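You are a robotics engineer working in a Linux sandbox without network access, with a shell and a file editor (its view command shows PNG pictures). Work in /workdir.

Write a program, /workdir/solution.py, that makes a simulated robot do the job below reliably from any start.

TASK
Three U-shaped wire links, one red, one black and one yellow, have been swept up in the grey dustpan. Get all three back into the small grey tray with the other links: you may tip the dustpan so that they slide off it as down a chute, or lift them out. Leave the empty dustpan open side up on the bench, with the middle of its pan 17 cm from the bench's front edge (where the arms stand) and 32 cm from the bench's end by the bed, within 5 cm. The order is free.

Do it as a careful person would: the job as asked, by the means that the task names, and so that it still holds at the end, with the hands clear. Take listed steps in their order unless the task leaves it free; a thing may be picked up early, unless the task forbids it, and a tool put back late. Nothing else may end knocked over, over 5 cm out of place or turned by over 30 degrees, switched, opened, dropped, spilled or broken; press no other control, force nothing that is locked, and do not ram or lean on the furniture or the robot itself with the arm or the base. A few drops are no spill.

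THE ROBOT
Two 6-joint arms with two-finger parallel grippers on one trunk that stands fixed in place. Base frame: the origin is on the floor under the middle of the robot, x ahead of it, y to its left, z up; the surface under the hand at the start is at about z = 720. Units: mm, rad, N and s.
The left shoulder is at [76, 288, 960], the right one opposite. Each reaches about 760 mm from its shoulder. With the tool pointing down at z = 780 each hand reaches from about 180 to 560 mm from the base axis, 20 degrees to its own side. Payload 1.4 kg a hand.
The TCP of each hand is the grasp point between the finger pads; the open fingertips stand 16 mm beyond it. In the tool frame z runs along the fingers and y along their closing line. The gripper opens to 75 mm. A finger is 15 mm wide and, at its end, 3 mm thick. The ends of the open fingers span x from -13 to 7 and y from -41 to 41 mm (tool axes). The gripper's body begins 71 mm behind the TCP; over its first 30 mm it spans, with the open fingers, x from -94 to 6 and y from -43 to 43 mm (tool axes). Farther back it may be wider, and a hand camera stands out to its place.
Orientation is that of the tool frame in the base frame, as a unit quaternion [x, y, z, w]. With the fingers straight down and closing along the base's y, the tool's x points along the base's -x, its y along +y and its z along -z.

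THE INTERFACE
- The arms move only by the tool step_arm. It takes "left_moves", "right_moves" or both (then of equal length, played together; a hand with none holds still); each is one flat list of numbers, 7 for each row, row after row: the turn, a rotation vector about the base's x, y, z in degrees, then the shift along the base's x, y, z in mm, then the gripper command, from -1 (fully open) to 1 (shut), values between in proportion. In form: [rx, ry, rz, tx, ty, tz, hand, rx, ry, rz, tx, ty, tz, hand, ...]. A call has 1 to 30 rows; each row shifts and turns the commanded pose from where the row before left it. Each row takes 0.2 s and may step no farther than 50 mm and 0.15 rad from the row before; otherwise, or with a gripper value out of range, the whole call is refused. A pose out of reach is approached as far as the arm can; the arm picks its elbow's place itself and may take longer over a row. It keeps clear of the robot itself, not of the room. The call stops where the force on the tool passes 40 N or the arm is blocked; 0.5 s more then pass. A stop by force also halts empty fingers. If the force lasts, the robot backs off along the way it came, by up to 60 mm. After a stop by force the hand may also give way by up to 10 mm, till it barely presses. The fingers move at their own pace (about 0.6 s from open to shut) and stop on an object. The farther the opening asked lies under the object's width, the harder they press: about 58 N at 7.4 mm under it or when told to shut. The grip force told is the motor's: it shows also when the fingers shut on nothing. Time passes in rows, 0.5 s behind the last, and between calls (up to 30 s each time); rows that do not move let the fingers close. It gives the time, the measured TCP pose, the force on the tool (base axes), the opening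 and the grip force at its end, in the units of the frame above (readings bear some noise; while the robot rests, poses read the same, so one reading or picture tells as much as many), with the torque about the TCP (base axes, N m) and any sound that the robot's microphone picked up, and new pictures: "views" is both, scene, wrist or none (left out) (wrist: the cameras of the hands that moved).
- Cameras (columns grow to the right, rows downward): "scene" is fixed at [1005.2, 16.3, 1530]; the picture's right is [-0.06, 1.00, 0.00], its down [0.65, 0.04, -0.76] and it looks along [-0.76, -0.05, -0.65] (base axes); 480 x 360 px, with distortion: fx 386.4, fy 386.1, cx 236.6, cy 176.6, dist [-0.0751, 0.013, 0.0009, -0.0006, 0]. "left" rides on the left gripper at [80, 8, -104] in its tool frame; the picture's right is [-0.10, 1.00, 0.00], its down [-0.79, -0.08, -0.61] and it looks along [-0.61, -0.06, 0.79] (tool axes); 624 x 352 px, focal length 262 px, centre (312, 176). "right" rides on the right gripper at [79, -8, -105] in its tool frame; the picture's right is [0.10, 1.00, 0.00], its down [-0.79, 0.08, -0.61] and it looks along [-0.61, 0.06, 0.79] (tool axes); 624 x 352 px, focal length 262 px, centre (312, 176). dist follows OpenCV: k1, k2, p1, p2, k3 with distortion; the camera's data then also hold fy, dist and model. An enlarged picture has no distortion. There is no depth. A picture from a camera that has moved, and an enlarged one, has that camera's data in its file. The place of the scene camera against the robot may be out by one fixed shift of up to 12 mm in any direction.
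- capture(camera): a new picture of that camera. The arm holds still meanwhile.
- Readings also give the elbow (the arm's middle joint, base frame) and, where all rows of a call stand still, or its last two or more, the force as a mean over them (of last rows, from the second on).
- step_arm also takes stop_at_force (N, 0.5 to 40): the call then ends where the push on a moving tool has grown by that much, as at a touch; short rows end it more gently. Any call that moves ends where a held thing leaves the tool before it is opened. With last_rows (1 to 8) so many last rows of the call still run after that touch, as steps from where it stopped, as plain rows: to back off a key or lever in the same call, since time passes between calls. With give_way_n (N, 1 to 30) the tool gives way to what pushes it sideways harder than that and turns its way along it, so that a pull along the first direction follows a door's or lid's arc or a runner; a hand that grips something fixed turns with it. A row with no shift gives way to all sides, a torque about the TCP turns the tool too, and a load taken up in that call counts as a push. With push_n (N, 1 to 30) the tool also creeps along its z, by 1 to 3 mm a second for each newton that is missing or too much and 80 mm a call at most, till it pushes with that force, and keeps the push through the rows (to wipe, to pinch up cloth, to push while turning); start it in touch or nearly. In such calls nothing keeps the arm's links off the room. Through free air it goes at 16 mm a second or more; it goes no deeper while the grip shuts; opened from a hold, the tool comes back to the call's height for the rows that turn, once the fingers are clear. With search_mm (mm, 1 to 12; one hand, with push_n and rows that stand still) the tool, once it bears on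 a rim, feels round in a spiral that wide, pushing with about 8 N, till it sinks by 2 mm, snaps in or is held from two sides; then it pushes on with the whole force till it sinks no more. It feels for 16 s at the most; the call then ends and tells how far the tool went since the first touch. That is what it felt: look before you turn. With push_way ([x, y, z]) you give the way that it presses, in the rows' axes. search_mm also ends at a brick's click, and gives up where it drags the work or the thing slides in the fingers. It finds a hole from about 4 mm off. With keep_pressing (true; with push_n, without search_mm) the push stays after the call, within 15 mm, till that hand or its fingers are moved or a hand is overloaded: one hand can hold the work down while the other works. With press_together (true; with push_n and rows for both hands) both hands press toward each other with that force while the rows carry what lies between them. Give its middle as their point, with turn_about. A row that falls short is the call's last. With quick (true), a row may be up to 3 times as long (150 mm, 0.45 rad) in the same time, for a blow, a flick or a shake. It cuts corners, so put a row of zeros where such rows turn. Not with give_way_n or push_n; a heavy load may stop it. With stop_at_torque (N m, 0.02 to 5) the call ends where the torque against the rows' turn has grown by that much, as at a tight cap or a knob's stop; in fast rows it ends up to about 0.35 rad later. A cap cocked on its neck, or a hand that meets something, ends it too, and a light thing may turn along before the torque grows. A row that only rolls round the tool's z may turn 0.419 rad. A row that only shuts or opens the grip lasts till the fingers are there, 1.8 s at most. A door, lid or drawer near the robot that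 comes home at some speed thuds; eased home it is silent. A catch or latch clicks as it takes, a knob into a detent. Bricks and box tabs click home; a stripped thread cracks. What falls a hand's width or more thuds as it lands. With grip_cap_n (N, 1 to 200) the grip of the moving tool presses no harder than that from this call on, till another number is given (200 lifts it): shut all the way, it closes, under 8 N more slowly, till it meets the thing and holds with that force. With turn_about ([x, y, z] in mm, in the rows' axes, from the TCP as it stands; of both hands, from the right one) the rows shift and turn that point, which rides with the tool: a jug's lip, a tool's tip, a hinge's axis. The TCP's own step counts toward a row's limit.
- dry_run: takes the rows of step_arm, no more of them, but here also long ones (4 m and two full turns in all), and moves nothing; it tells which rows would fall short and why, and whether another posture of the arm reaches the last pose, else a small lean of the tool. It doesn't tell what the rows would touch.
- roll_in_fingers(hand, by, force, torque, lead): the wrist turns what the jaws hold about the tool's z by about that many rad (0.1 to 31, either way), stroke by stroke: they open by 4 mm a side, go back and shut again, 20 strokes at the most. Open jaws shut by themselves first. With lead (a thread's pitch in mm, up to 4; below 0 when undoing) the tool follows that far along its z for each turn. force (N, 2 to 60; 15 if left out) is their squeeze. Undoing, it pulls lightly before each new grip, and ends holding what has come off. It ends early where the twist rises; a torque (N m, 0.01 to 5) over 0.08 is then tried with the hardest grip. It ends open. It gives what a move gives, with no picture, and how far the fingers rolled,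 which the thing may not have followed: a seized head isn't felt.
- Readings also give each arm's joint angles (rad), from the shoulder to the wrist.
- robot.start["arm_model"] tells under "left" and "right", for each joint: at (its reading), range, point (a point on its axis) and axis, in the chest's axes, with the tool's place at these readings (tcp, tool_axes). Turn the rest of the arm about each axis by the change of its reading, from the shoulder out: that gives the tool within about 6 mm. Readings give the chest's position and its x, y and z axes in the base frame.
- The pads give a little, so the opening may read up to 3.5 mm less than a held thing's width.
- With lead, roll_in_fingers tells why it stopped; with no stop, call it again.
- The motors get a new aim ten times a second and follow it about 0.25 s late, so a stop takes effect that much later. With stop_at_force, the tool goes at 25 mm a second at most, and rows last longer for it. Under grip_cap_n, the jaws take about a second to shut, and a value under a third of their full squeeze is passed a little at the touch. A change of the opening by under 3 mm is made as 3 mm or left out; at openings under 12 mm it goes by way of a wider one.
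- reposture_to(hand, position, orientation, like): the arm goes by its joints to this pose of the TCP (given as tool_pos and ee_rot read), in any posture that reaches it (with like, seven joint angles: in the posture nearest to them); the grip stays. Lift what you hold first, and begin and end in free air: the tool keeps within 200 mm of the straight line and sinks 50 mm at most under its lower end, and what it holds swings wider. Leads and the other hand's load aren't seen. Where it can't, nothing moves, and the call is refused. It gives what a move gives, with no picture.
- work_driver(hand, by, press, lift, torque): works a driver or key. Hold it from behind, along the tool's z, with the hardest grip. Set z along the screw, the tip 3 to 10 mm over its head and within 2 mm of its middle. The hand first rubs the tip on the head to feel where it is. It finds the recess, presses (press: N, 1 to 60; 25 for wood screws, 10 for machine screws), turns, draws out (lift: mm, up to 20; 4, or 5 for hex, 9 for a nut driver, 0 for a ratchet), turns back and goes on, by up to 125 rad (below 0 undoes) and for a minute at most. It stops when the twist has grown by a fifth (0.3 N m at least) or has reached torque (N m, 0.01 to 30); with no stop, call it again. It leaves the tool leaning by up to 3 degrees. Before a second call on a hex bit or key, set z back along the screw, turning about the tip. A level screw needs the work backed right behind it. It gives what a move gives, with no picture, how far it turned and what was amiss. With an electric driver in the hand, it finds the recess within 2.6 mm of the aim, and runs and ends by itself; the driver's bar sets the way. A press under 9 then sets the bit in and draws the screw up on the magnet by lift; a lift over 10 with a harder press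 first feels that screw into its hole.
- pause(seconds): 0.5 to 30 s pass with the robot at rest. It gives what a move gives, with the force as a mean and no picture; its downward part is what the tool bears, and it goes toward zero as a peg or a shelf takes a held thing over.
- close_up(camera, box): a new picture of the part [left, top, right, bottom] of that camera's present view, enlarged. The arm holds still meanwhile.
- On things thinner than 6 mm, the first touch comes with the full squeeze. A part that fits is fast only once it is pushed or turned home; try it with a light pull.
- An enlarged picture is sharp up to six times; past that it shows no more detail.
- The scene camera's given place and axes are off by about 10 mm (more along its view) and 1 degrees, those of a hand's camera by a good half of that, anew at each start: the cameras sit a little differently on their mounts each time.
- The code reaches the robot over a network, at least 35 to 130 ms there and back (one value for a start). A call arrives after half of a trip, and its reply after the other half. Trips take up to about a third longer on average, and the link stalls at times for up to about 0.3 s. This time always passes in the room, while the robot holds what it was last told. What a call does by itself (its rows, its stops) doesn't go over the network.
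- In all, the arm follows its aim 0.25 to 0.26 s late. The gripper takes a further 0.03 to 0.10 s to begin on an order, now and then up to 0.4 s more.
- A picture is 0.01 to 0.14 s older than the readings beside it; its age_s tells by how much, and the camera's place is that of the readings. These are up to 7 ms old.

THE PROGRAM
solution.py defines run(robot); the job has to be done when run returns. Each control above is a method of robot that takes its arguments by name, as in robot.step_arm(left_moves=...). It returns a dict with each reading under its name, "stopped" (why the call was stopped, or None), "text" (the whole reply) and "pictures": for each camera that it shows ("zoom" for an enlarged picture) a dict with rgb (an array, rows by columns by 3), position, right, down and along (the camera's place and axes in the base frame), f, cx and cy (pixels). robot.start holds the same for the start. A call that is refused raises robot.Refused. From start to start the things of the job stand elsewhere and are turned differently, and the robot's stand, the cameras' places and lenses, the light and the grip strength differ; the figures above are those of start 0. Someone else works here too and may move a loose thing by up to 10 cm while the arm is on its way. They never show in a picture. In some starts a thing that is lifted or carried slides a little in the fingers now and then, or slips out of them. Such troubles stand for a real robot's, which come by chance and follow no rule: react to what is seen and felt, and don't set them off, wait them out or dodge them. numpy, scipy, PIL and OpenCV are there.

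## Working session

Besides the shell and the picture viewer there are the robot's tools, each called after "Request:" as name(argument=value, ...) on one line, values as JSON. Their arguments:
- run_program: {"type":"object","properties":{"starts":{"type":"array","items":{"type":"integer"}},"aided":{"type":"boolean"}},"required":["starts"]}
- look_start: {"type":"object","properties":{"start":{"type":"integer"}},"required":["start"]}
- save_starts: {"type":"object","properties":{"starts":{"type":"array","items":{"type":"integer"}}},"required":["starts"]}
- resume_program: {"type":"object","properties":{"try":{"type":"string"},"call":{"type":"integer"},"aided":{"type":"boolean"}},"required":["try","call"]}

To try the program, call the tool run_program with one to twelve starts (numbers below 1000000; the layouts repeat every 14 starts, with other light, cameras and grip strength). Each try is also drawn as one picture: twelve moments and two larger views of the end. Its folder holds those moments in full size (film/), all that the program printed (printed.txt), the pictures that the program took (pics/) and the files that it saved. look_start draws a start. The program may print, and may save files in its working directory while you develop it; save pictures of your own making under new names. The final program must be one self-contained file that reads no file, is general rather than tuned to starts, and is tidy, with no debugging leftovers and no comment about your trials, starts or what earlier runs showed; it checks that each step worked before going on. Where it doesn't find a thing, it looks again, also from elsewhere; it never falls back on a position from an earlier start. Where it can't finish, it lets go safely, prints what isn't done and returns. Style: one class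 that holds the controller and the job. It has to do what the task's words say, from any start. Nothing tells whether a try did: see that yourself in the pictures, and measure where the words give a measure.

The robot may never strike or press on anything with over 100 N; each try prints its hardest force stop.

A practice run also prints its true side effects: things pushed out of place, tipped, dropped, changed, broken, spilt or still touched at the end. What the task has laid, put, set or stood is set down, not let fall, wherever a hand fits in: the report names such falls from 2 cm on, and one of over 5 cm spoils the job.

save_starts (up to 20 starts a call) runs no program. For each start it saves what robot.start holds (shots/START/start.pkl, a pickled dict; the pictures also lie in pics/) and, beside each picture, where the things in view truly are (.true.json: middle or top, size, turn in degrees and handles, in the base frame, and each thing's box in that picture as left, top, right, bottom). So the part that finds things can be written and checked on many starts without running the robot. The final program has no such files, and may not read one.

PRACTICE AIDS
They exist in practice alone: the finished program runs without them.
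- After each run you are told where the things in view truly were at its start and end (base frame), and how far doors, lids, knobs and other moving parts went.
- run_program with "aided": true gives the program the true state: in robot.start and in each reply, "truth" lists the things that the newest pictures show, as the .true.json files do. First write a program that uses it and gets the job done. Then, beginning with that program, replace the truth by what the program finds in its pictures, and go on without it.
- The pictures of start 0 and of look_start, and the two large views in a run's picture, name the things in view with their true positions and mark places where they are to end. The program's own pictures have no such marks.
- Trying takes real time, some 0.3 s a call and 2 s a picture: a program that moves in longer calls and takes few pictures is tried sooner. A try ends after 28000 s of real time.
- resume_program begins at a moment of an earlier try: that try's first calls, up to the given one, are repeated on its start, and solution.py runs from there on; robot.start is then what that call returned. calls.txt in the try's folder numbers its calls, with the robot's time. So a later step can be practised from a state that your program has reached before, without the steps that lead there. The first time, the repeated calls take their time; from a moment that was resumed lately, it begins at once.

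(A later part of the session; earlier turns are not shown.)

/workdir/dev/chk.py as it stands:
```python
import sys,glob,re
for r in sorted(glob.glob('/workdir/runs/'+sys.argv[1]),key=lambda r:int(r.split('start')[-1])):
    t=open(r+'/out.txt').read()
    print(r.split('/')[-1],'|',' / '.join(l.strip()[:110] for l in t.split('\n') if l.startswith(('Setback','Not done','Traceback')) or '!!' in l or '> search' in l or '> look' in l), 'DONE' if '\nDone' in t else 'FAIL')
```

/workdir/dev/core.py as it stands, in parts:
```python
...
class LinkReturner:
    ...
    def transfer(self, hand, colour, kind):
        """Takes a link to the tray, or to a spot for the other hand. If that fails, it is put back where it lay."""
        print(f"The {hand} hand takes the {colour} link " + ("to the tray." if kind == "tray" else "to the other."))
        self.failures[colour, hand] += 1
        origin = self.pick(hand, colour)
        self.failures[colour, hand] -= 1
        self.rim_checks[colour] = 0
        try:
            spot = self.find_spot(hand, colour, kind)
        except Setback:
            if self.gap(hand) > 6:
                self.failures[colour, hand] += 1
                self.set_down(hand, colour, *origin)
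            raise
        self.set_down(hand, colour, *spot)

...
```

```bash
cd /workdir/dev && python chk.py '024_*' | sed -E 's/Setback: //g; s/!! ([0-9]+) stopped in row [0-9]+ \([a-z]+ hand\): the held thing left[^/]*\//#\1/g' | cut -c1-900; grep -E "^survey|^The|Setback|set_down\(.*None|find_spot\(.*->|> search" ../runs/024_start33/out.txt | cut -c1-260 | sed -E 's/survey\(\) -> None \{pan: \[[^]]*\], //; s/corner \[[^]]*\]//'; grep -E "^survey|^The|Setback|set_down\(.*None|pick\(.*->|> search" ../runs/024_start26/out.txt | cut -c1-260 | sed -E 's/survey\(\) -> None \{pan: \[[^]]*\], //; s/corner \[[^]]*\]//'
```

```text
024_start24 | #58 the red link has slipped out of the right hand. DONE
024_start25 |  DONE
024_start26 | #19 the yellow link has slipped out of the left hand. / #80 the red link has slipped out of the left hand. DONE
024_start27 |  DONE
024_start28 |  DONE
024_start29 |  DONE
024_start30 | #67 the red link has slipped out of the right hand. / #105 the red link has slipped out of the left hand. DONE
024_start31 | #41 the black link has slipped out of the left hand. DONE
024_start32 | the left hand doesn't come to rest over the black link. DONE
024_start33 | #39 the black link has slipped out of the left hand. / #79 the red link has slipped out of the left hand. / > search_by_hand(black) #110 / > search_by_hand(black) #149 / Not done: the black link isn't found. FAIL
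024_start34 | #18 the yellow link has slipped out of the left hand. / #72 the red link has slipped out of the left hand. DONE
024_start35 |  DONE
tray: [349.4 219.8 1.454]} {yellow: [295.3 -81.2 1.559], black: [345.3 -61.2 1.566], red: [396.3 -82.2 1.569]}  contents 561 perches {} #5 cpu 4.6
The left hand takes the yellow link to the tray.
find_spot(left, yellow, tray) -> ([364.6 177.7 723.5], 4.71) #21
set_down(left, yellow, [364.6 177.7 723.5], 4.71) -> None #24
tray: [349.4 219.8 1.454]} {yellow: [360.4 178.8 1.565], black: [345.3 -61.2 1.566], red: [396.3 -82.2 1.567]}  contents 777 perches {} #30 cpu 3.9
The left hand takes the black link to the tray.
Setback: the black link has slipped out of the left hand.
tray: [349.4 219.8 1.454]} {yellow: [360.4 178.8 1.562], black: [358.4 152.8 1.652], red: [396.2 -82.2 1.569]}  contents 915 perches {} #46 cpu 4.1
The right hand takes the red link to the other.
find_spot(right, red, pan) -> ([347.6 -33.2 723.5], 1.05) #60
set_down(right, red, [347.6 -33.2 723.5], 1.05) -> None #64
tray: [349.4 219.7 1.454]} {yellow: [360.4 178.7 1.565], black: [358.4 152.7 1.645], red: [340.7 -41.4 1.060]}  contents 914 perches {} #70 cpu 4.0
The left hand takes the red link to the tray.
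Setback: the red link has slipped out of the left hand.
tray: [349.4 219.8 1.454]} {yellow: [360.4 178.8 1.564], black: [358.4 152.8 1.701], red: [350.4 144.8 1.112]}  contents 958 perches {} #86 cpu 3.9
The left hand takes the red link to the tray.
find_spot(left, red, tray) -> ([371.0 232.3 723.5], 4.71) #99
set_down(left, red, [371.0 232.3 723.5], 4.71) -> None #102
 > search_by_hand(black) #110
tray: [350.1 218.8 1.462]} {yellow: [362.1 176.8 1.584], black: None, red: [369.1 238.8 4.609]}  contents 1051 perches {} #130 cpu 11.4
The dustpan goes to its place.
 > search_by_hand(black) #149
tray: [350.1 218.8 1.462]} {yellow: [362.1 176.8 1.584], black: None, red: [369.1 238.8 4.607]}  contents 1052 perches {} #169 cpu 9.8
tray: [306.3 300.3 1.535]} {yellow: [357.4 -12.7 1.581], black: [407.4 7.3 1.561], red: [457.4 -12.7 1.579]}  contents 390 perches {} #5 cpu 4.2
The left hand takes the yellow link to the tray.
pick(left, yellow) -> ([350.5 -25.7 723.5], 4.67) #17 cpu 2.5
Setback: the yellow link has slipped out of the left hand.
tray: [306.3 300.3 1.535]} {yellow: [339.3 175.0 3.237], black: [410.4 7.3 1.569], red: [460.4 -13.7 1.567]}  contents 394 perches {} #28 cpu 4.2
The left hand takes the yellow link to the tray.
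pick(left, yellow) -> ([338.3 175.8 720.0], 6.37) #37
set_down(left, yellow, [295.6 280.6 723.5], 0.52) -> None #43
tray: [308.0 296.0 1.536]} {yellow: [304.0 281.0 3.601], black: [410.4 7.3 1.567], red: [460.4 -13.7 1.568]}  contents 587 perches {} #49 cpu 3.7
The left hand takes the black link to the tray.
pick(left, black) -> ([409.4 9.3 723.5], 4.72) #58 cpu 1.3
set_down(left, black, [299.0 326.3 723.5], 1.31) -> None #65
tray: [308.3 295.7 1.536]} {yellow: [304.3 280.7 3.608], black: [297.3 328.7 4.452], red: [460.6 -13.6 1.572]}  contents 765 perches {} #71 cpu 3.6
The left hand takes the red link to the tray.
pick(left, red) -> ([461.7 -9.8 723.5], 1.21) #78
Setback: the red link has slipped out of the left hand.
tray: [308.3 295.7 1.536]} {yellow: [304.3 280.7 3.607], black: [297.3 328.7 4.454], red: [365.2 186.7 3.527]}  contents 757 perches {} #89 cpu 4.0
The left hand takes the red link to the tray.
pick(left, red) -> ([361.0 180.8 720.0], 4.23) #98
set_down(left, red, [291.4 241.2 723.5], 0.00) -> None #104
tray: [307.6 291.3 1.536]} {yellow: [303.6 276.3 3.599], black: [296.6 325.3 4.447], red: [278.6 240.3 6.048]}  contents 981 perches {} #110 cpu 3.6
The dustpan goes to its place.
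tray: [307.6 291.3 1.536]} {yellow: [303.6 276.3 3.599], black: [296.6 325.3 4.446], red: [278.6 240.3 6.052]}  contents 981 perches {} #131 cpu 3.7
```

```bash
cd /workdir; ls; ls dev; ls runs | tail -30; wc -l dev/core.py
```

```text
dev
pics
runs
shots
solution.py
start0
an1.py
chk.py
chs.py
core.py
core_v1.py
core_v2.py
core_v3.py
ctl.py
ed.py
hook.py
kin.py
lg.py
mk.sh
mkb.sh
mks.sh
o1.py
sab.py
sab2.py
sheet.py
t1.py
t10.py
t11.py
t12.py
t13.py
t14.py
t15.py
t16.py
t17.py
t18.py
t19.py
t2.py
t3.py
t4.py
t5.py
t6.py
t7.py
t8.py
t9.py
vis.py
x_dry.py
x_dry2.py
x_lip.py
xbase.py
016_start5
016_start7
016_start9
017_start5
017_start7
017_start9
018_start7
019_start0
019_start10
019_start2
019_start6
020_start2
021_start1
021_start8
022_start1
022_start7
023_start1
023_start8
024_start24
024_start25
024_start26
024_start27
024_start28
024_start29
024_start30
024_start31
024_start32
024_start33
024_start34
024_start35
1143 dev/core.py
```

```bash
cd /workdir; sed -n 1,420p dev/core.py
```

```text
"""Lifts the red, black and yellow links out of the dustpan into the tray, then puts the dustpan in its place.

The scene camera gives the plan of the bench; all places are kept in its frame. Near a thing, a hand's camera fits
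that thing's outline and so finds where the fingertips truly are. Links travel low, with the hand upright. Where no
hand reaches both link and tray, one hand sets the link down within reach of the other. Units: mm, rad, N.
"""
from collections import Counter
from itertools import product

import cv2
import numpy as np
from scipy import ndimage
from scipy.spatial import KDTree
from scipy.spatial.transform import Rotation

HANDS = ("right", "left")
OTHER = dict(right="left", left="right")
COLOURS = ("yellow", "black", "red")
UP = np.array([0.0, 0.0, 1.0])
BENCH_Z = 720.0
TRIM_WIDTH = 18.0  # the light strip round the bench
ROUNDS = 30  # of looking and doing, before the job is given up
GOAL = np.array([170.0, 320.0])  # the pan's middle from the front edge and from the end by the bed

# Things in their own frames: origin on the bench under the middle, x toward the pan's lip or along the tray.
PAN = dict(back=-107.0, knee=-56.0, lip=64.5, nose=100.0, front=110.5, side=122.5, high=52.0, low=5.5, sill=5.0)
HANDLE = dict(root=np.array([-135.0, 0, 47]), butt=np.array([-215.0, 0, 54]), hold=np.array([-165.0, 0, 49.5]),
              radius=11.6)
TRAY = dict(end=85.0, side=60.0, high=22.0, taper=1.5)
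FLOOR = 3.5  # of the pan and of the tray
PAN_PROFILE = [PAN["lip"] - 1, PAN["lip"], PAN["front"]], [FLOOR, 7.0, 0.3]  # the lip is a ramp up to a step down
# The middle line of a link's insulation, from one copper end round the bend, which lies toward +x.
HALF_LINK = np.array([[-6.5, 5.3], [-2, 5.4], [3, 6.3], [8.3, 6.7], [11.7, 5.8], [14.1, 3.4], [15, 0]])
LINK = np.r_[HALF_LINK, HALF_LINK[-2::-1] * [1, -1]]
COPPER_ENDS = np.array([[[-14.5, 5.3], [-8, 5.3]], [[-14.5, -5.3], [-8, -5.3]]])
LINK_LENGTH = 38.0  # with some play in the grip
LIKELY, SURE = 0.45, 0.6  # scores of a match with a link

JOINTS = [0, 1, 3, 4, 5, 6]  # the readings that belong to real joints
FRICTION_LAG = np.array([4, 12, 9, 6, 3, 6]) * 1e-3  # how far each joint trails its aim
TIP = np.array([-1.0, 0, 16])  # the middle of the fingers' ends, tool axes
TIP_CORNER = np.array([6.0, 1.5, 16])  # the corner of a shut finger that its camera sees, tool axes
FULL_GAP, PICK_GAP, DROP_GAP, HANDLE_GAP = 75.0, 36.0, 25.0, 58.0
# Ways to take a link, each with its cost: the turn from square across it, the play between the open fingers, and how
# far these stand off its middle.
SWINGS = {0: 0, 0.35: 5, -0.35: 5, 0.7: 14, -0.7: 14, 1.2: 22, -1.2: 22, np.pi / 2: 20}
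PLAYS = {21: 0, 14: 2, 8: 5}
SLIDES = {0: 0, 4.5: 3, -4.5: 3}
PLATE_X = 164.0  # the robot keeps its hands ahead of this, off its own base plate
PARK = dict(right=np.array([275.0, -320, 960]), left=np.array([275.0, 320, 960]))
LOOKOUTS = (("right", [330, -200, 950], 0.0), ("left", [330, 170, 950], 0.0), ("right", [310, -170, 980], -1.1),
            ("left", [310, 330, 930], 0.0), ("right", [310, -280, 980], -1.5))


class Setback(Exception):
    """A step did not work out; the job goes on from a fresh look at the bench."""


def rot(vector):
    return cv2.Rodrigues(np.asarray(vector, float))[0]


def rotvec(matrix):
    return Rotation.from_matrix(matrix).as_rotvec()


def wrap(angle, period=2 * np.pi):
    return (angle + period / 2) % period - period / 2


def upright(yaw, lean=0.0):
    """The tool pointing down, with its camera looking along yaw; a lean lifts the finger on the camera's left."""
    return rot(yaw * UP) @ rot([lean, 0, 0]) @ np.diag([-1.0, 1, -1])


def plate_limit(yaws):
    """The least x for the fingertips of an upright hand, whose camera, side or back stands out toward the robot."""
    cos, sin = np.cos(yaws), np.abs(np.sin(yaws))
    return PLATE_X + np.maximum(np.maximum(100 * cos + 14 * sin, 52 * sin - 94 * cos), 52)


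def lattice(xs, ys, z=0.0):
    return np.stack(np.meshgrid(xs, ys, [z], indexing="ij"), -1)[:, :, 0]


def to_base(pose, points):
    """The places of points on a thing that stands at pose = (x, y, yaw)."""
    return np.asarray(points, float) @ rot(pose[2] * UP).T + [pose[0], pose[1], BENCH_Z]


def to_thing(pose, points):
    return (np.asarray(points, float) - [pose[0], pose[1], BENCH_Z]) @ rot(pose[2] * UP)


def strung(corners, spacing=5.0):
    """Points along a chain of straight lines."""
    corners = np.asarray(corners, float)
    return np.concatenate([np.linspace(a, b, int(np.linalg.norm(b - a) / spacing) + 2)
                           for a, b in zip(corners, corners[1:])])


def make_view(picture):
    """A picture without distortion, with its camera and the mask of the pixels that may be used."""
    rgb = np.asarray(picture["rgb"]).astype(np.float32)
    f, cx, cy = picture["f"], picture["cx"], picture["cy"]
    usable = np.ones(rgb.shape[:2], np.float32)
    if picture.get("dist") is not None:
        lens = np.array([[f, 0, cx], [0, picture.get("fy", f), cy], [0, 0, 1.0]])
        ideal = np.array([[f, 0, cx], [0, f, cy], [0, 0, 1.0]])
        rgb, usable = (cv2.undistort(im, lens, np.asarray(picture["dist"], float), None, ideal) for im in (rgb, usable))
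    axes = Rotation.from_matrix([picture["right"], picture["down"], picture["along"]]).as_matrix()
    return dict(rgb=rgb, usable=usable, eye=np.array(picture["position"], float), axes=axes, f=f,
                centre=np.array([cx, cy]) - 0.5)


def project(view, points):
    local = (np.asarray(points, float) - view["eye"]) @ view["axes"].T
    return view["centre"] + view["f"] * local[..., :2] / np.maximum(local[..., 2:], 1.0)


def sample(image, pixels):
    grid = np.clip(pixels, -1e4, 1e4).astype(np.float32).reshape(-1, pixels.shape[-2], 2)
    found = cv2.remap(image, grid, None, cv2.INTER_LINEAR, borderValue=0)
    return found.reshape(pixels.shape[:-1] + image.shape[2:])


def lay_out(view, points):
    """The colours at a grid of points, and which of these are in view."""
    pixels = project(view, points)
    return sample(view["rgb"], pixels), sample(view["usable"], pixels) > 0.99


def moved(view, change, pivot):
    """The view with its camera tilted about the pivot by change[:2] and raised by change[2]."""
    turn = rot([change[0], change[1], 0])
    return dict(view, eye=pivot + turn @ (view["eye"] - pivot) + change[2] * UP, axes=view["axes"] @ turn.T)


def hide_fingers(view, tip, turn, gap):
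    """Strikes the gripper from the mask of a hand's view."""
    for s in (-1, 1):
        corners = [(x, s * (gap / 2 + y), z) for xs, ys, z in (((-9, 7), (0, 3), 16), ((-60, 4), (0, 25), -65))
                   for x in xs for y in ys]
        hull = cv2.convexHull(np.round(project(view, tip + (corners - TIP) @ turn.T)).astype(np.int32))
        cv2.fillConvexPoly(view["usable"], hull, 0)
        cv2.polylines(view["usable"], [hull], True, 0, 7)
    view["usable"][int(0.78 * len(view["usable"])):] = 0


def finger_corners(first, second, expected):
    """The two fingertips of the first picture, near the expected pixels. In the second the fingers stand elsewhere."""
    top, bottom = int(expected[:, 1].min()) - 45, int(expected[:, 1].max()) + 45
    dark, clear = (np.log(cv2.GaussianBlur(rgb[top:bottom, :, 0], (0, 0), 0.7) + 10) for rgb in (first, second))
    shade = ndimage.minimum_filter(clear, 3) - dark - np.median(clear - dark) > 0.17
    solid = ndimage.binary_dilation(ndimage.binary_opening(shade, np.ones((4, 4))), mask=shade, iterations=2)
    labels, corners = ndimage.label(solid)[0], []
    for column, row in (expected - [0, top]).astype(int):
        near = labels[row - 25:row + 40, column - 25:column + 25]
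        if not near.any():
            return None
        rows, columns = np.nonzero(labels == np.bincount(near[near > 0]).argmax())
        corners.append((columns[rows <= rows.min() + 2].mean(), rows.min() + top))
    return corners


def outline(kind, eye, spacing):
    """Points on those edges of the pan or tray that show from eye (the thing's frame): places, tangents, the ways
    into the greyer side, and their sort: 0 for grey against the bench, 1 for the lip's front, 2 for its back."""
    lines = []

    def wall(outward, top, foot):
        outward = np.array(outward, float)
        faces_eye = (eye - foot[0]) @ outward > 0
        corners = foot if faces_eye else top
        lines.extend((a, b, (UP if faces_eye else -UP) - outward, 0) for a, b in zip(corners, corners[1:]))

    for s in (-1, 1):
        if kind == "tray":
            levels = [(TRAY["end"] - d, TRAY["side"] - d, z) for d, z in ((0, TRAY["high"]), (TRAY["taper"], 0))]
            wall([0, s, 0], *[[(10 - x, s * y, z), (x - 10, s * y, z)] for x, y, z in levels])
            wall([s, 0, 0], *[[(s * x, 10 - y, z), (s * x, y - 10, z)] for x, y, z in levels])
        else:
            y = s * PAN["side"]
            wall([0, s, 0], pan_rim(s), [(PAN["back"], y, 0), (PAN["nose"], y, 0)])
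            wall([-1, 0, 0], *[[(PAN["back"], s * 30, z), (PAN["back"], y, z)] for z in (PAN["high"], 0)])
            across = np.cross(HANDLE["butt"] - HANDLE["root"], eye - HANDLE["root"])
            across *= s * HANDLE["radius"] / np.linalg.norm(across)
            lines.append((HANDLE["root"] + across, HANDLE["butt"] + across, -across, 0))
            lines.append(((PAN["front"], 0, 0.5), (PAN["front"], s * 115, 0.5), -np.eye(3)[0], 1))
            lines.append(((PAN["lip"], 0, PAN["sill"]), (PAN["lip"], s * 108, PAN["sill"]), -np.eye(3)[0], 2))
    rows = []
    for a, b, inward, sort in lines:
        along = np.subtract(b, a)
        length = np.linalg.norm(along)
        count = max(2, round(length / spacing))
        rows += [np.r_[a + along * (i + 0.5) / count, along / length, inward / np.linalg.norm(inward), sort]
                 for i in range(count)]
    rows = np.array(rows)
    return rows[:, :3], rows[:, 3:6], rows[:, 6:9], rows[:, 9].astype(int)


def pan_rim(side):
    return [(PAN[x], side * PAN["side"], PAN[z]) for x, z in (("back", "high"), ("knee", "high"), ("nose", "low"))]


def likely_poses(view, kind, places, yaws, count):
    """Those few distinct poses, out of the given places and yaws, at which the thing's outline suits the picture."""
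    red, green, blue = np.moveaxis(cv2.GaussianBlur(view["rgb"], (0, 0), 1.2) + 6, -1, 0)
    warm, tint = (red - blue) / (red + blue), 1.5 * (2 * green - red - blue) / (2 * green + red + blue)
    grey = np.clip(2.2 - np.hypot(warm + 0.01, tint) / 0.06, 0, 1)
    maps = np.dstack([grey, warm, np.log(red + green + blue), view["usable"]])
    places = places.reshape(-1, 1, 3)
    middle = sample(maps, project(view, places + lattice([-15, 15], [-15, 15], FLOOR).reshape(-1, 3)))
    places = places[(middle[..., 3] * (1 - middle[..., 0])).mean(1) < 0.55]
    if not len(places):
        return []
    scores = []
    for yaw in yaws:
        points, _, inward, sort = outline(kind, to_thing((*places.mean((0, 1))[:2], yaw), view["eye"]), 20)
        inner, outer = (sample(maps, project(view, places + (points + s * inward) @ rot(yaw * UP).T)) for s in (7, -7))
        warmer, darker = (outer[..., 1] - inner[..., 1]) / 0.12, (inner[..., 2] - outer[..., 2]) / 0.6
        step = np.clip(np.choose(sort, [np.maximum(np.abs(warmer), 0.6 * darker), warmer, darker]), -1, 1)
        step = np.where(sort == 1, 0.7 * step, inner[..., 0] * (step + 0.5) - 0.5) - 0.25
        scores.append((step * (inner[..., 3] * outer[..., 3] > 0.99)).sum(1))
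    scores, poses = np.array(scores), []
    while len(poses) < count and scores.max() > 0:
        turn, place = np.unravel_index(scores.argmax(), scores.shape)
        poses.append(np.r_[places[place, 0, :2], yaws[turn]])
        scores[np.ix_(np.abs(wrap(yaws - yaws[turn])) < 0.2,
                      np.linalg.norm(places - places[place], axis=2)[:, 0] < 14)] = 0
    return poses


def fit_edges(view, kind, pose, expected, pivot, doubts):
    """Refines a thing's pose on the picture's edges, and with it the camera's tilt about the pivot and its height.
    The doubts are those of the expected place and yaw, and of that tilt and height."""
    rgb = cv2.GaussianBlur(view["rgb"], (0, 0), 0.8)
    state, prior, doubt = np.r_[pose, 0, 0, 0], np.r_[expected, 0, 0, 0], np.repeat(doubts, [2, 1, 2, 1])
    nudges = np.diag([0.1, 0.1, 1e-3, 1e-3, 1e-3, 0.1])
    contrasts = np.array([[-0.8, 0, 1], [-1.1, 0, 1], [0.2, 0.2, 0.2]])
    scale = view["f"] / np.linalg.norm(view["eye"] - to_base(pose, np.zeros(3)))

    def pixels(state, points):
        return project(moved(view, state[3:], pivot), to_base(state, points))

    for reach in np.maximum(scale * np.array([12, 10, 8, 6, 4, 3, 2.5]), 3):
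        points, tangents, inward, sort = outline(kind, to_thing(state, moved(view, state[3:], pivot)["eye"]), 5)
        at = pixels(state, points)
        normal = (pixels(state, points + tangents) - at)[:, ::-1] * [1, -1]
        normal /= np.linalg.norm(normal, axis=1, keepdims=True) + 1e-9
        normal *= np.sign((normal * (pixels(state, points + inward) - at)).sum(1))[:, None]
        offsets = np.arange(-np.ceil(reach) - 1, np.ceil(reach) + 1.1, 0.25)
        strip = at[:, None] + offsets[:, None] * normal[:, None]
        usable = sample(view["usable"], strip) > 0.99
        seen = usable[:, len(offsets) // 2 - 8:len(offsets) // 2 + 9].all(1)
        profile = np.einsum("nkc,nc->nk", sample(rgb, strip), contrasts[sort])
        rise, offsets = (profile[:, 8:] - profile[:, :-8]) * usable[:, 8:] * usable[:, :-8], offsets[4:-4]
        peak = (rise * (1 - 0.4 * (offsets / reach) ** 2)).argmax(1)
        found = seen & (rise[np.arange(len(peak)), peak] > 4) & (peak > 0) & (peak < len(offsets) - 1)
        if found.sum() < 15:
            return None
        edge, normal, points = (at + offsets[peak, None] * normal)[found], normal[found], points[found]
        for _ in range(4):
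            at = pixels(state, points)
            miss = ((edge - at) * normal).sum(1)
            slopes = np.array([((pixels(state + n, points) - at) * normal).sum(1) / n.sum() for n in nudges]).T
            weight = 0.2 / (1 + (miss / (0.35 * reach)) ** 2) ** 2
            firmness = slopes.T * weight @ slopes + np.diag(doubt ** -2.0)
            state = state + np.linalg.solve(firmness, slopes.T * weight @ miss + (prior - state) / doubt ** 2)
    hits = (np.abs(miss) < max(1.5, 1.5 * scale)).sum()
    return dict(pose=state[:3], change=state[3:], share=hits / seen.sum(),
                merit=2 * hits - seen.sum() - np.sum(((state - prior) / doubt) ** 2),
                spread=np.sqrt(np.diag(np.linalg.inv(firmness))))


def best_fit(view, kind, poses, pivot, doubts, expected=None):
    fits = [fit_edges(view, kind, pose, pose if expected is None else expected, pivot, doubts) for pose in poses]
    return max((fit for fit in fits if fit and fit["share"] > 0.65), key=lambda fit: fit["merit"], default=None)


def find_corner(view):
    """The bench's corner between the front edge and the end by the bed, as a pose with x across the bench."""
    def strip(turn, across, along, axis):
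        points = to_base((0, 0, turn), lattice(*((across, along) if axis == 0 else (along, across))))
        rgb, usable = (np.moveaxis(a, axis, 0) for a in lay_out(view, points))
        red = ndimage.uniform_filter(np.log(rgb[..., 0] + 8), 3)
        ridge = np.clip(red[7:-7] - np.maximum(red[:-14], red[14:]), -0.05, 0.15) / 0.15
        wooden = (rgb[..., 0] > 1.15 * rgb[..., 2]) & (rgb[..., 0] < 2.6 * rgb[..., 2])
        seen = usable[:-14] & usable[14:]
        score = ndimage.uniform_filter1d((ridge * (seen & wooden[7:-7])).sum(1) / np.maximum(seen.sum(1), 60), 3)
        return score.max(), across[7 + score.argmax()]

    (front_score, front), turn = max((strip(t, np.arange(40, 360, 2.5), np.arange(-520, 520, 5), 0), t)
                                     for t in np.arange(-0.35, 0.35, 0.007))
    (end_score, end), slant = max((strip(turn + t, np.arange(-850, -250, 2.5), front + np.arange(20, 330, 5), 1), t)
                                  for t in np.arange(-0.042, 0.043, 0.014))
    if min(front_score, end_score) < 0.25:
        return None
    end += (front + GOAL[0]) * slant
    return np.r_[to_base((0, 0, turn), [front - TRIM_WIDTH / 2, end - TRIM_WIDTH / 2, 0])[:2], turn]


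def thin_marks(rgb):
    """How much each pixel of a layout at 1 mm stands out as wire of each colour, from 0 to 1."""
    red, green, blue = np.moveaxis(rgb + 8, -1, 0)
    warm = (red - blue) / (red + blue)
    strengths = dict(red=(red - green - 1.5 * np.maximum(green - blue, 0)) / (red + green) / 0.25,
                     yellow=(np.minimum(red, green) - blue) / 55, copper=warm / 0.16,
                     black=-np.log(np.maximum(red, blue)) / 0.55 - np.maximum(warm, 0) / 0.25)
    disc = cv2.getStructuringElement(cv2.MORPH_ELLIPSE, (7, 7))
    marks = {name: np.clip(cv2.morphologyEx(image, cv2.MORPH_TOPHAT, disc), 0, 1) for name, image in strengths.items()}
    marks["black"] *= 1 - np.maximum(marks["red"], marks["yellow"])
    return marks


def wire_pattern(lines, yaw):
    """Weights, at 1 mm, that add up the marks on these lines, so turned, and take off those beside them."""
    points = np.concatenate([strung(line, 0.5) for line in lines]) @ rot(yaw * UP)[:2, :2].T
    away = KDTree(points).query(lattice(np.arange(-23, 24), np.arange(-23, 24))[..., :2])[0]
    wire, beside = np.clip(1.6 - away, 0, 1), (away > 3) & (away < 5.5)
    return (wire / wire.sum() - beside / beside.sum()).astype(np.float32)


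LINK_YAWS = np.radians(np.arange(0, 360, 7.5))
LINK_PATTERNS = [wire_pattern([LINK], yaw) for yaw in LINK_YAWS]
END_PATTERNS = [wire_pattern(COPPER_ENDS, yaw) for yaw in LINK_YAWS]


def find_link(view, colour, middle, radius, pan, taken):
    """The best match for a link near the middle, on its level: the pose, and a score from 0 to 1 that is cut near
    the taken places. On the pan's black lip the black link is faint, so its copper ends count too."""
    steps = np.arange(-radius - 20, radius + 21, 1.0)
    points = lattice(steps, steps, 1.5) + middle
    rgb, usable = lay_out(view, points)
    marks, usable = thin_marks(rgb), ndimage.binary_erosion(usable, iterations=2)

    def match(name, patterns):
        return np.array([cv2.filter2D(marks[name] * usable, -1, pattern, borderType=cv2.BORDER_CONSTANT)
                         for pattern in patterns]).clip(0, 1)

    scores = match(colour, LINK_PATTERNS)
    if colour == "black":
        local = to_thing(pan, points)
        on_lip = in_pan(local) & (local[..., 0] > PAN["lip"])
        scores = np.maximum(scores, on_lip * np.sqrt(np.minimum(2.5 * scores, 1) * match("copper", END_PATTERNS)))
    scores *= np.where(KDTree(taken).query(points[..., :2], distance_upper_bound=10)[0] < 10, 0.75, 1.0)
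    turn, row, column = np.unravel_index(scores.argmax(), scores.shape)
    near = scores[np.arange(turn - 2, turn + 3) % len(scores), max(row - 2, 0):row + 3, max(column - 2, 0):column + 3]
    weights = np.maximum(near.max((1, 2)) - 0.85 * near.max(), 1e-9)
    yaw = LINK_YAWS[turn] + LINK_YAWS[1] * np.average(np.arange(-2, 3), weights=weights)
    return np.r_[points[row, column, :2], yaw], float(near.max())


def tray_contents(view, tray):
    """Points, in the tray's frame, at which something lies on its floor."""
    points = lattice(np.arange(-84, 85), np.arange(-59, 60), FLOOR + 1.5)
    rgb, usable = lay_out(view, to_base(tray, points))
    plain = cv2.medianBlur(np.clip(rgb, 0, 255).astype(np.uint8), 15).astype(np.float32)
    odd = np.abs(cv2.GaussianBlur(np.log((rgb + 8) / (plain + 8)), (0, 0), 0.7)).max(2) > 0.085
    labels, _ = ndimage.label(odd & usable & in_tray(points, 7) & in_tray(at_rim(view, tray, points), 6))
    sizes = np.bincount(labels.ravel())
    return points[(labels > 0) & (sizes[labels] >= 10)][::3]


def at_rim(view, tray, points):
    """Where the lines of sight to these points, in the tray's frame, pass the height of its rim."""
    eye = to_thing(tray, view["eye"])
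    return points + (eye - points) * (TRAY["high"] - points[..., 2:]) / (eye[2] - points[..., 2:])


def in_tray(points, margin=0.0):
    return (np.abs(points[..., 0]) < TRAY["end"] - margin) & (np.abs(points[..., 1]) < TRAY["side"] - margin)


def in_pan(points, margin=0.0):
    return ((points[..., 0] > PAN["back"] + margin) & (points[..., 0] < PAN["front"] - margin)
            & (np.abs(points[..., 1]) < PAN["side"] - margin))


def finger_room(obstacles, places, yaw, gap, length=0.0):
    """The least distance from the obstacles' tops to fingers that stand at each place, at this yaw, and hold a thing
    so long. The fingers widen upward and slant away from their camera."""
    height = np.maximum(obstacles[:, 2] - places[:, None, 2], 0)
    offset = obstacles[:, :2] - places[:, None, :2]
    cos, sin = np.cos(yaw), np.sin(yaw)
    ahead, aside = offset[..., 0] * cos + offset[..., 1] * sin, offset[..., 1] * cos - offset[..., 0] * sin
    ahead = np.maximum(ahead - np.maximum(9 + 0.6 * height, length / 2), -ahead - max(8, length / 2))
    aside = np.abs(aside) - gap / 2 - 3 - 0.27 * height
    apart = np.hypot(np.maximum(ahead, 0), np.maximum(aside, 0)) + np.minimum(np.maximum(ahead, aside), 0)
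    return apart.min(1, initial=np.inf)


class LinkReturner:
    """The controller of both arms, and the job."""

    def __init__(self, robot):
        self.robot, self.state = robot, robot.start
        self.arms = {hand: self.read_arm(hand) for hand in HANDS}
        self.aim = {hand: self.reading(hand) for hand in HANDS}  # the commanded pose
        self.aim_lost = dict.fromkeys(HANDS, False)
        self.opening = dict.fromkeys(HANDS, FULL_GAP)
        self.mount = dict.fromkeys(HANDS)  # how far each camera sits from its given place, tool axes
        self.shift, self.twist = {}, {}  # from the fingertips as read to where they are
        self.fixed_at = {}  # the pose at which shift and twist were last measured
        for hand in HANDS:
            self.forget_fix(hand)
        self.things = dict(pan=None, tray=None)
        self.corner = None
        self.links = dict.fromkeys(COLOURS)
        self.last_seen = {}
        self.rim_checks = Counter()  # for each link that has fallen, how often it may yet be sought on the tray's rim
        self.perches = {}  # where such links seem to rest on that rim, in the tray's frame
        self.searches = Counter()  # for each link that is lost, how often the hands have looked for it
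        self.failures = Counter()  # for each link and hand
        self.contents = np.zeros((0, 3))  # what lies in the tray now, and what did at first, in its frame
        self.first_contents = None

    # ---- The arms

    def read_arm(self, hand):
```

```bash
cd /workdir; sed -n 420,790p dev/core.py
```

```text
    def read_arm(self, hand):
        model = self.state["arm_model"][hand]
        chest, axes = np.array(self.state["chest position"]), np.array(self.state["chest axes"]).T
        at, limits, points, directions = (np.array(model[key])[JOINTS] for key in ("at", "range", "point", "axis"))
        return dict(at=at, limits=limits, points=points @ axes.T + chest, axes=directions @ axes.T,
                    tcp=axes @ model["tcp"] + chest, turn=axes @ np.array(model["tool_axes"]).T)

    def forget_fix(self, hand):
        self.shift[hand], self.twist[hand], self.fixed_at[hand] = np.zeros(3), np.eye(3), None

    def reading(self, hand):
        return np.array(self.state[hand + "_tool_pos"]), Rotation.from_quat(self.state[hand + "_ee_rot"]).as_matrix()

    def gap(self, hand):
        return self.state[hand + "_finger_gap"]

    def tip(self, hand):
        """Where the fingertips are, and how the tool is turned."""
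        tcp, turn = self.reading(hand)
        return tcp + turn @ TIP + self.shift[hand], self.twist[hand] @ turn

    def forward(self, hand, angles):
        """The TCP's place and turn at these joint angles, and the joints' points and axes."""
        arm, turn, offset, points, axes = self.arms[hand], np.eye(3), np.zeros(3), [], []
        for point, axis, angle in zip(arm["points"], arm["axes"], angles - arm["at"]):
            points.append(turn @ point + offset)
            axes.append(turn @ axis)
            step = rot(axis * angle)
            offset, turn = offset + turn @ (point - step @ point), turn @ step
        return turn @ arm["tcp"] + offset, turn @ arm["turn"], np.array(points), np.array(axes)

    def inverse(self, hand, tcp, turn, angles=None):
        """The joint angles for a pose, near the given ones or else in the usual posture."""
        arm = self.arms[hand]
        if angles is None:
            angles = arm["at"].copy()
            now, then = ((point - arm["points"][0])[:2] for point in (arm["points"][3], tcp - 43 * turn[:, 0]))
            angles[0] += arm["axes"][0, 2] * wrap(np.arctan2(*then[::-1]) - np.arctan2(*now[::-1]))
            _, facing, _, axes = self.forward(hand, angles)
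            angles[5] = wrap(angles[5] + rotvec(turn @ facing.T) @ axes[5])
        for _ in range(80):
            place, facing, points, axes = self.forward(hand, angles)
            error = np.r_[tcp - place, 200 * rotvec(turn @ facing.T)]
            if np.linalg.norm(error) < 0.05:
                return angles
            slopes = np.r_[np.cross(axes, place - points).T, 200 * axes.T]
            step = np.linalg.solve(slopes.T @ slopes + 25 * np.eye(6), slopes.T @ error)
            angles = np.clip(angles + step / max(1, np.abs(step).max() / 0.4), *arm["limits"].T)
        raise Setback(f"the {hand} hand can't reach {np.round(tcp)}")

    def strain(self, hand, places, yaws, slack=0.0):
        """How awkward it is to stand upright with the fingertips at each place and yaw; infinite out of reach."""
        base, shoulder = self.arms[hand]["points"][:2]
        places = places - self.shift[hand]
        yaws = yaws - rotvec(self.twist[hand])[2]
        wrist = places[..., :2] + 42 * np.stack([np.cos(yaws), np.sin(yaws)], -1) - base[:2]
        radius = np.linalg.norm(wrist, axis=-1)
        stretch = np.hypot(radius - np.linalg.norm((shoulder - base)[:2]), places[..., 2] + 256 - shoulder[2])
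        roll = np.degrees(np.abs(wrap(yaws - np.arctan2(wrist[..., 1], wrist[..., 0]))))
        inner = np.minimum(radius, np.linalg.norm(places[..., :2] - base[:2], axis=-1))
        clear = places[..., 0] - plate_limit(yaws)
        strain = np.maximum([(stretch - 440) / 10, (roll - 70) / 15, (220 - inner) / 15, (20 - clear) / 3], 0).sum(0)
        reached = (stretch < 488 + slack) & (roll < 106 + slack / 3) & (inner > 160 - slack) & (clear > 12 - slack / 2)
        return np.where(reached, strain, np.inf)

    def send(self, hand, poses, **options):
        """Plays commanded poses, one a row."""
        rows, grip = [], float(np.clip(1 - 2 * self.opening[hand] / FULL_GAP, -1, 1))
        last = self.aim[hand]
        for tcp, turn in poses:
            rows += [*map(float, np.degrees(rotvec(turn @ last[1].T))), *map(float, tcp - last[0]), grip]
            last = tcp, turn
        try:
            self.state = self.robot.step_arm(**{hand + "_moves": rows}, **options)
        except self.robot.Refused as refusal:
            raise Setback(f"a move was refused: {refusal}")
        self.aim[hand] = last
        if self.state["stopped"] or "out of reach" in self.state["text"]:
            self.aim[hand], self.aim_lost[hand] = self.reading(hand), not self.state["stopped"]
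        if self.state["stopped"]:
            raise Setback(self.state["stopped"])

    def move(self, hand, place, yaw=None, step=25.0, touching=False, lean=0.0):
        """Takes the fingertips along a straight line, bent only to keep off the robot's base plate. Each joint is led
        by the lag that its friction gives it."""
        turn = self.twist[hand].T @ (self.tip(hand)[1] if yaw is None else upright(yaw, lean))
        goal = place - self.shift[hand] - turn @ TIP
        start = self.reading(hand)
        first = self.inverse(hand, *start, np.array(self.state[hand + "_joint angles"])[JOINTS])
        last = self.inverse(hand, goal, turn)
        lead = self.inverse(hand, *self.aim[hand], first) - first
        count = int(max(np.linalg.norm(goal - start[0]) / step, np.abs(last - first).max() / 0.07,
                        np.linalg.norm(rotvec(turn @ start[1].T)) / 0.08)) + 3
        poses, angles, passed = [], first, first
        for part in np.arange(1, count + 1) / count:
            part = 0.4 * part + 0.3 * (1 - np.cos(np.pi * part))
            tcp, facing = start[0] + part * (goal - start[0]), self.forward(hand, first + part * (last - first))[1]
            least = plate_limit(np.arctan2(-facing[1, 0], -facing[0, 0])) + 10
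            tcp[0] += np.clip(least - tcp[0], 0, 150 * min(part, 1 - part))
            angles = self.inverse(hand, tcp, facing, angles)
            moving = np.abs(angles - passed) > 0.0015
            lead = np.where(moving, np.sign(angles - passed) * FRICTION_LAG, lead)
            passed = np.where(moving, angles, passed)
            poses.append(self.forward(hand, angles + lead)[:2])
        for i in range(0, count, 30):
            self.send(hand, poses[i:i + 30])
        if not touching:
            self.refresh_aim(hand, angles, lead)
        if np.linalg.norm(self.tip(hand)[0] - place) > 25:
            raise Setback(f"the {hand} hand doesn't get to {np.round(place)}")

    def refresh_aim(self, hand, angles, lead):
        """After a move through free air, what the joints miss tells of an error in the aim as it is kept here."""
        miss = self.inverse(hand, *self.reading(hand), angles) - angles
        if self.aim_lost[hand] or np.abs(miss).max() < 0.03:
            self.aim[hand] = self.forward(hand, angles + lead + (1 if self.aim_lost[hand] else 0.25) * miss)[:2]
            self.aim_lost[hand] = False

    def settle(self, hand, place, yaw, within=2.5, step=15.0):
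        for _ in range(3):
            self.move(hand, place, yaw, step)
            if np.linalg.norm(self.tip(hand)[0] - place) < within:
                return
        if np.linalg.norm(self.tip(hand)[0] - place) > within + 6:
            raise Setback(f"the {hand} hand doesn't get to {np.round(place)}")

    def nearest_reached(self, hand, place, yaw):
        """The nearest place to the given one, at its height, at which the hand can stand."""
        steps = np.arange(-140, 141, 4.0)
        offsets = lattice(steps, steps).reshape(-1, 3)
        offsets = offsets[np.isfinite(self.strain(hand, place + offsets, np.full(len(offsets), yaw), 10))]
        if not len(offsets):
            raise Setback(f"the {hand} hand can't get near {np.round(place)}")
        return place + offsets[np.linalg.norm(offsets, axis=1).argmin()]

    def rise(self, hand, z, step=15.0):
        self.move(hand, np.r_[self.tip(hand)[0][:2], z], step=step)

    def grip(self, hand, opening, force=20.0):
        self.opening[hand] = opening
        self.send(hand, [self.aim[hand]] * 2, grip_cap_n=force)

    def release_gap(self, hand):
        """The opening that frees what the hand holds."""
        return max(DROP_GAP, self.gap(hand) + 10)

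    def park(self, hand):
        """Opens the hand if it is shut, lifts it clear and takes it to its own side."""
        if self.opening[hand] == 0:
            self.grip(hand, self.release_gap(hand))
        place = self.tip(hand)[0]
        if np.linalg.norm(place - PARK[hand]) < 45:
            return
        if place[2] < BENCH_Z + 40:
            self.rise(hand, BENCH_Z + 45)
        if place[2] < BENCH_Z + 85:
            inward = np.r_[self.arms[hand]["points"][0][:2] - place[:2], 0]
            self.move(hand, np.r_[place[:2], BENCH_Z + 95] + inward * 0.03 * (np.linalg.norm(inward) > 420))
        self.move(hand, PARK[hand], 0.0, step=32)

    # ---- Seeing

    def hand_view(self, hand):
        """A picture from the hand at rest, with its camera where it is believed to be."""
        self.send(hand, [self.aim[hand]], views="wrist")
        view = make_view(self.state["pictures"][hand])
        (tcp, read), (tip, turn) = self.reading(hand), self.tip(hand)
        mount = np.zeros(3) if self.mount[hand] is None else self.mount[hand]
        view["eye"] = tip + turn @ (read.T @ (view["eye"] - tcp) + mount - TIP)
        view["axes"] = view["axes"] @ self.twist[hand].T
        hide_fingers(view, tip, turn, self.gap(hand))
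        return view

    def calibrate(self, hand):
        """Finds where the camera sits against the fingers, from their tips at two openings."""
        for offset in ([0, 0, 0], [30, 0, -50], [0, 60, -20], [20, -60, -60], [60, 0, 0]):
            if self.mount[hand] is not None:
                return
            if np.linalg.norm(self.tip(hand)[0] - PARK[hand] - offset) > 20:
                self.move(hand, PARK[hand] + offset, 0.0)
            views, gaps = [], []
            for opening in (FULL_GAP, 22.0):
                self.grip(hand, opening)
                views.append(self.hand_view(hand))
                gaps.append(self.gap(hand))
            tip, turn = self.tip(hand)
            corners = np.array([(TIP_CORNER + [0, gap / 2, 0]) * [1, s, 1] for gap in gaps for s in (-1, 1)])

            def pixels(mount):
                return project(views[1], tip + (corners - TIP - mount) @ turn.T).ravel()

            seen = [finger_corners(views[i]["rgb"], views[1 - i]["rgb"], pixels(0).reshape(2, 2, 2)[i]) for i in (0, 1)]
            if None in seen:
                continue
            seen, mount = np.array(seen), np.zeros(3)
            for _ in range(5):
                slopes = np.array([pixels(mount + nudge) - pixels(mount) for nudge in np.eye(3)]).T
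                mount += np.linalg.lstsq(slopes, seen.ravel() - pixels(mount), rcond=None)[0]
            if np.abs(seen.ravel() - pixels(mount)).max() < 2.5 and np.linalg.norm(mount) < 30:
                self.mount[hand] = mount
        if self.mount[hand] is None:
            raise Setback(f"the {hand} camera doesn't make out the fingertips")

    def locate(self, hand, kind):
        """Fits the pan or the tray in a new picture from the hand. That corrects the hand's pose, or the thing's if
        it has been moved. Gives the corrected view, and whether the thing was found."""
        view, pose, (tip, turn) = self.hand_view(hand), self.things[kind], self.tip(hand)
        stale, leeway, swing_leeway = 1.0, 65.0, 0.2
        if self.fixed_at[hand] is not None:
            place, facing = self.fixed_at[hand]
            stale = min(1, np.linalg.norm(tip - place) / 400 + np.linalg.norm(rotvec(turn @ facing.T)) / 1.5)
            leeway, swing_leeway = 12 + 24 * stale, 0.14
        camera_doubts = 0.008 + 0.04 * stale, 1.2 + 5 * stale

        def candidates(span, swing):
            steps, yaws = np.arange(-span, span + 1, 6.0), pose[2] + np.arange(-swing, swing + 0.01, 0.05)
            return likely_poses(view, kind, lattice(steps, steps) + to_base(pose, np.zeros(3)), yaws, 3)

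        fit = best_fit(view, kind, candidates(48, 0.2) + [pose], tip, (leeway / 2.5, 0.05, *camera_doubts), pose)
        if not fit or fit["share"] < 0.85:
            far = best_fit(view, kind, candidates(150, 0.7), tip, (60, 0.5, *camera_doubts))
            if far and far["spread"][:2].max() < 4 and (not fit or far["merit"] > fit["merit"] + 15):
                fit = far
        if not fit:
            return view, False
        view = moved(view, fit["change"], tip)
        self.twist[hand] = rot([*fit["change"][:2], 0]) @ self.twist[hand]
        self.shift[hand] = self.shift[hand] + fit["change"][2] * UP
        slide = to_base(pose, to_thing(fit["pose"], tip)) - tip
        swing = wrap(pose[2] - fit["pose"][2])
        if np.linalg.norm(slide) < leeway and abs(swing) < swing_leeway:
            self.twist[hand] = rot(swing * UP) @ self.twist[hand]
            self.shift[hand] = self.shift[hand] + slide
            view["eye"] = to_base(pose, to_thing(fit["pose"], view["eye"]))
            view["axes"] = view["axes"] @ rot(swing * UP).T
        else:
            self.carry_along(kind, fit["pose"])
        self.fixed_at[hand] = self.tip(hand)
        if self.mount[OTHER[hand]] is None:
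            self.shift[OTHER[hand]] = self.shift[hand] * [1, 1, 0]
        return view, fit["spread"][:2].max() < 6

    def carry_along(self, kind, pose):
        """Takes a new pose for the pan or the tray, and for the links in it."""
        old, inside = self.things[kind], dict(pan=in_pan, tray=in_tray)[kind]
        for colour, link in self.links.items():
            if link is not None and old is not None and inside(local := to_thing(old, to_base(link, np.zeros(3)))):
                self.links[colour] = np.r_[to_base(pose, local)[:2], link[2] + pose[2] - old[2]]
        self.things[kind] = pose

    def close_up(self, whole, middle, radius):
        """An enlarged scene picture of the bench round a place."""
        size = np.array(whole["usable"].shape[::-1])
        half = whole["f"] * radius / ((middle - whole["eye"]) @ whole["axes"][2]) * np.array([1, 0.8])
        centre = np.clip(project(whole, middle), half, size - half)
        box = np.clip(np.r_[centre - half, centre + half], 0, np.r_[size, size])
        reply = self.robot.close_up(camera="scene", box=[int(edge) for edge in box])
        return make_view(reply["pictures"]["zoom"])

    def spot_thing(self, view, kind, enlarge):
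        """Finds the pan or the tray anywhere on the bench. Gives the view in which it was measured, or None."""
        places = lattice(np.arange(120, 600, 8.0), np.arange(-560, 620, 8.0), BENCH_Z).reshape(-1, 3)
        if kind == "tray" and self.things["pan"] is not None:
            places = places[~in_pan(to_thing(self.things["pan"], places), -30)]
        period, doubts = 2 * np.pi if kind == "pan" else np.pi, (60, 0.5, 1e-5 if enlarge else 0.04, 8)
        poses = likely_poses(view, kind, places, np.arange(0, period, 0.075), 3)
        fit = best_fit(view, kind, poses, view["eye"], doubts)
        if fit and enlarge:
            middle, radius = ([-40, 0, 10], 200) if kind == "pan" else ([0, 0, 10], 125)
            view = self.close_up(view, to_base(fit["pose"], middle), radius)
            fit = best_fit(view, kind, [fit["pose"]], view["eye"], doubts) or fit
        if not fit or fit["merit"] < 25:
            return None
        # Where the fit has changed the camera's height, the camera slides along its ray to the thing instead.
        view = moved(view, [*fit["change"][:2], 0], view["eye"])
        ray = to_base(fit["pose"], -fit["change"][2] * UP) - view["eye"]
        place = view["eye"] + ray * (BENCH_Z - view["eye"][2]) / ray[2]
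        yaw = fit["pose"][2]
        if self.things[kind] is not None:
            yaw = self.things[kind][2] + wrap(yaw - self.things[kind][2], period)
        self.carry_along(kind, np.r_[place[:2], yaw])
        return dict(view, eye=place - ray)

    def survey(self):
        """Finds the bench's corner, the pan, the tray and the three links: with the scene camera, and with the hands'
        cameras what that doesn't show."""
        whole = make_view(self.robot.capture(camera="scene")["pictures"]["scene"])
        views = {kind: self.spot_thing(whole, kind, True) for kind in self.things}
        if self.corner is None or not views["pan"]:
            self.corner = find_corner(whole)
        for hand, place, yaw in LOOKOUTS:
            if all(views.values()) and self.corner is not None:
                break
            self.look_from_above(hand, np.array(place, float), yaw, views)
        if not all(views.values()):
            raise Setback("no camera shows both the dustpan and the tray")
        self.contents = tray_contents(views["tray"], self.things["tray"])
        if self.first_contents is None:
            self.first_contents = self.contents
        self.perches = {}
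        for colour in COLOURS:
            if self.links[colour] is not None:
                self.last_seen[colour] = to_base(self.links[colour], np.zeros(3))
            self.seek_link(colour, whole, views)
        for colour in COLOURS:
            if self.links[colour] is None and self.searches[colour] < 2:
                self.search_by_hand(colour)

    def look_from_above(self, hand, place, yaw, views):
        """Looks with a hand's camera for the corner and for those things that have no view yet."""
        self.calibrate(hand)
        self.move(hand, place, yaw, step=32)
        view = self.hand_view(hand)
        for kind in views:
            views[kind] = views[kind] or self.spot_thing(view, kind, False)
        if self.corner is None and views["pan"]:
            self.corner = find_corner(self.locate(hand, "pan")[0])
        self.park(hand)

    def haunts(self, colour):
        """The places round which a link is looked for: where it was, the tray, the pan and the bench between them."""
        pan, tray = to_base(self.things["pan"], [PAN["front"], 0, 0]), to_base(self.things["tray"], np.zeros(3))
        places = [tray, to_base(self.things["pan"], np.zeros(3)), (pan + tray) / 2]
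        return [self.last_seen[colour], *places] if colour in self.last_seen else places

    def match_link(self, view, colour, middle, radius):
        """The best match for a link in a view. It counts for less where another link is known to lie, and for more
        where this one was last seen."""
        others = [link[:2] for name, link in self.links.items() if name != colour and link is not None]
        taken = np.vstack([to_base(self.things["tray"], self.first_contents)[:, :2], *others])
        link, score = find_link(view, colour, self.level(middle), radius, self.things["pan"], taken)
        known = self.last_seen.get(colour) if self.links[colour] is None else self.links[colour]
        return link, score + 0.15 * (known is not None and np.linalg.norm(link[:2] - known[:2]) < 15)

    def seek_link(self, colour, whole, views):
        """Looks for a link in the views of the pan and the tray, then in close-ups of the bench."""
        matches = [self.match_link(views[kind], colour, self.things[kind], radius)
                   for kind, radius in (("pan", 125), ("tray", 90))]
        if max(score for _, score in matches) < 0.7:
            haunts = self.haunts(colour)
            matches += [self.match_link(self.close_up(whole, middle, 150), colour, middle, 130)
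                        for middle in haunts[:-3] + haunts[-1:]]
        link, score = max(matches, key=lambda match: match[1])
        self.links[colour] = None
        if score > SURE:
            self.note_link(colour, views["tray"], link)

    def note_link(self, colour, view, link):
        """Notes where a link lies. One that has fallen and is seen against the tray's rim may rest on that."""
        self.links[colour], tray = link, self.things["tray"]
        point = at_rim(view, tray, to_thing(tray, self.level(link)))
        if self.rim_checks[colour] and in_tray(point, -6) and not in_tray(point, 8):
            self.perches[colour] = point

    def search_by_hand(self, colour):
        """Looks for a lost link from close above, with the camera first on one side and then on the other."""
        self.searches[colour] += 1
        for place in self.haunts(colour):
            hand = "left" if place[1] > 0 else "right"
            self.calibrate(hand)
            outward = np.arctan2(*(place - self.arms[hand]["points"][0])[1::-1])
            for yaw in (outward - 0.9, outward + 0.9):
                self.move(hand, self.nearest_reached(hand, place + 110 * UP, yaw), yaw, step=32)
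                view, _ = self.locate(hand, self.nearest_thing(place))
                if self.sight_link(colour, view, place, 150, SURE):
                    self.searches[colour] = 0
                    self.park(hand)
                    return
            self.park(hand)

    def sight_link(self, colour, view, place, radius, least):
```

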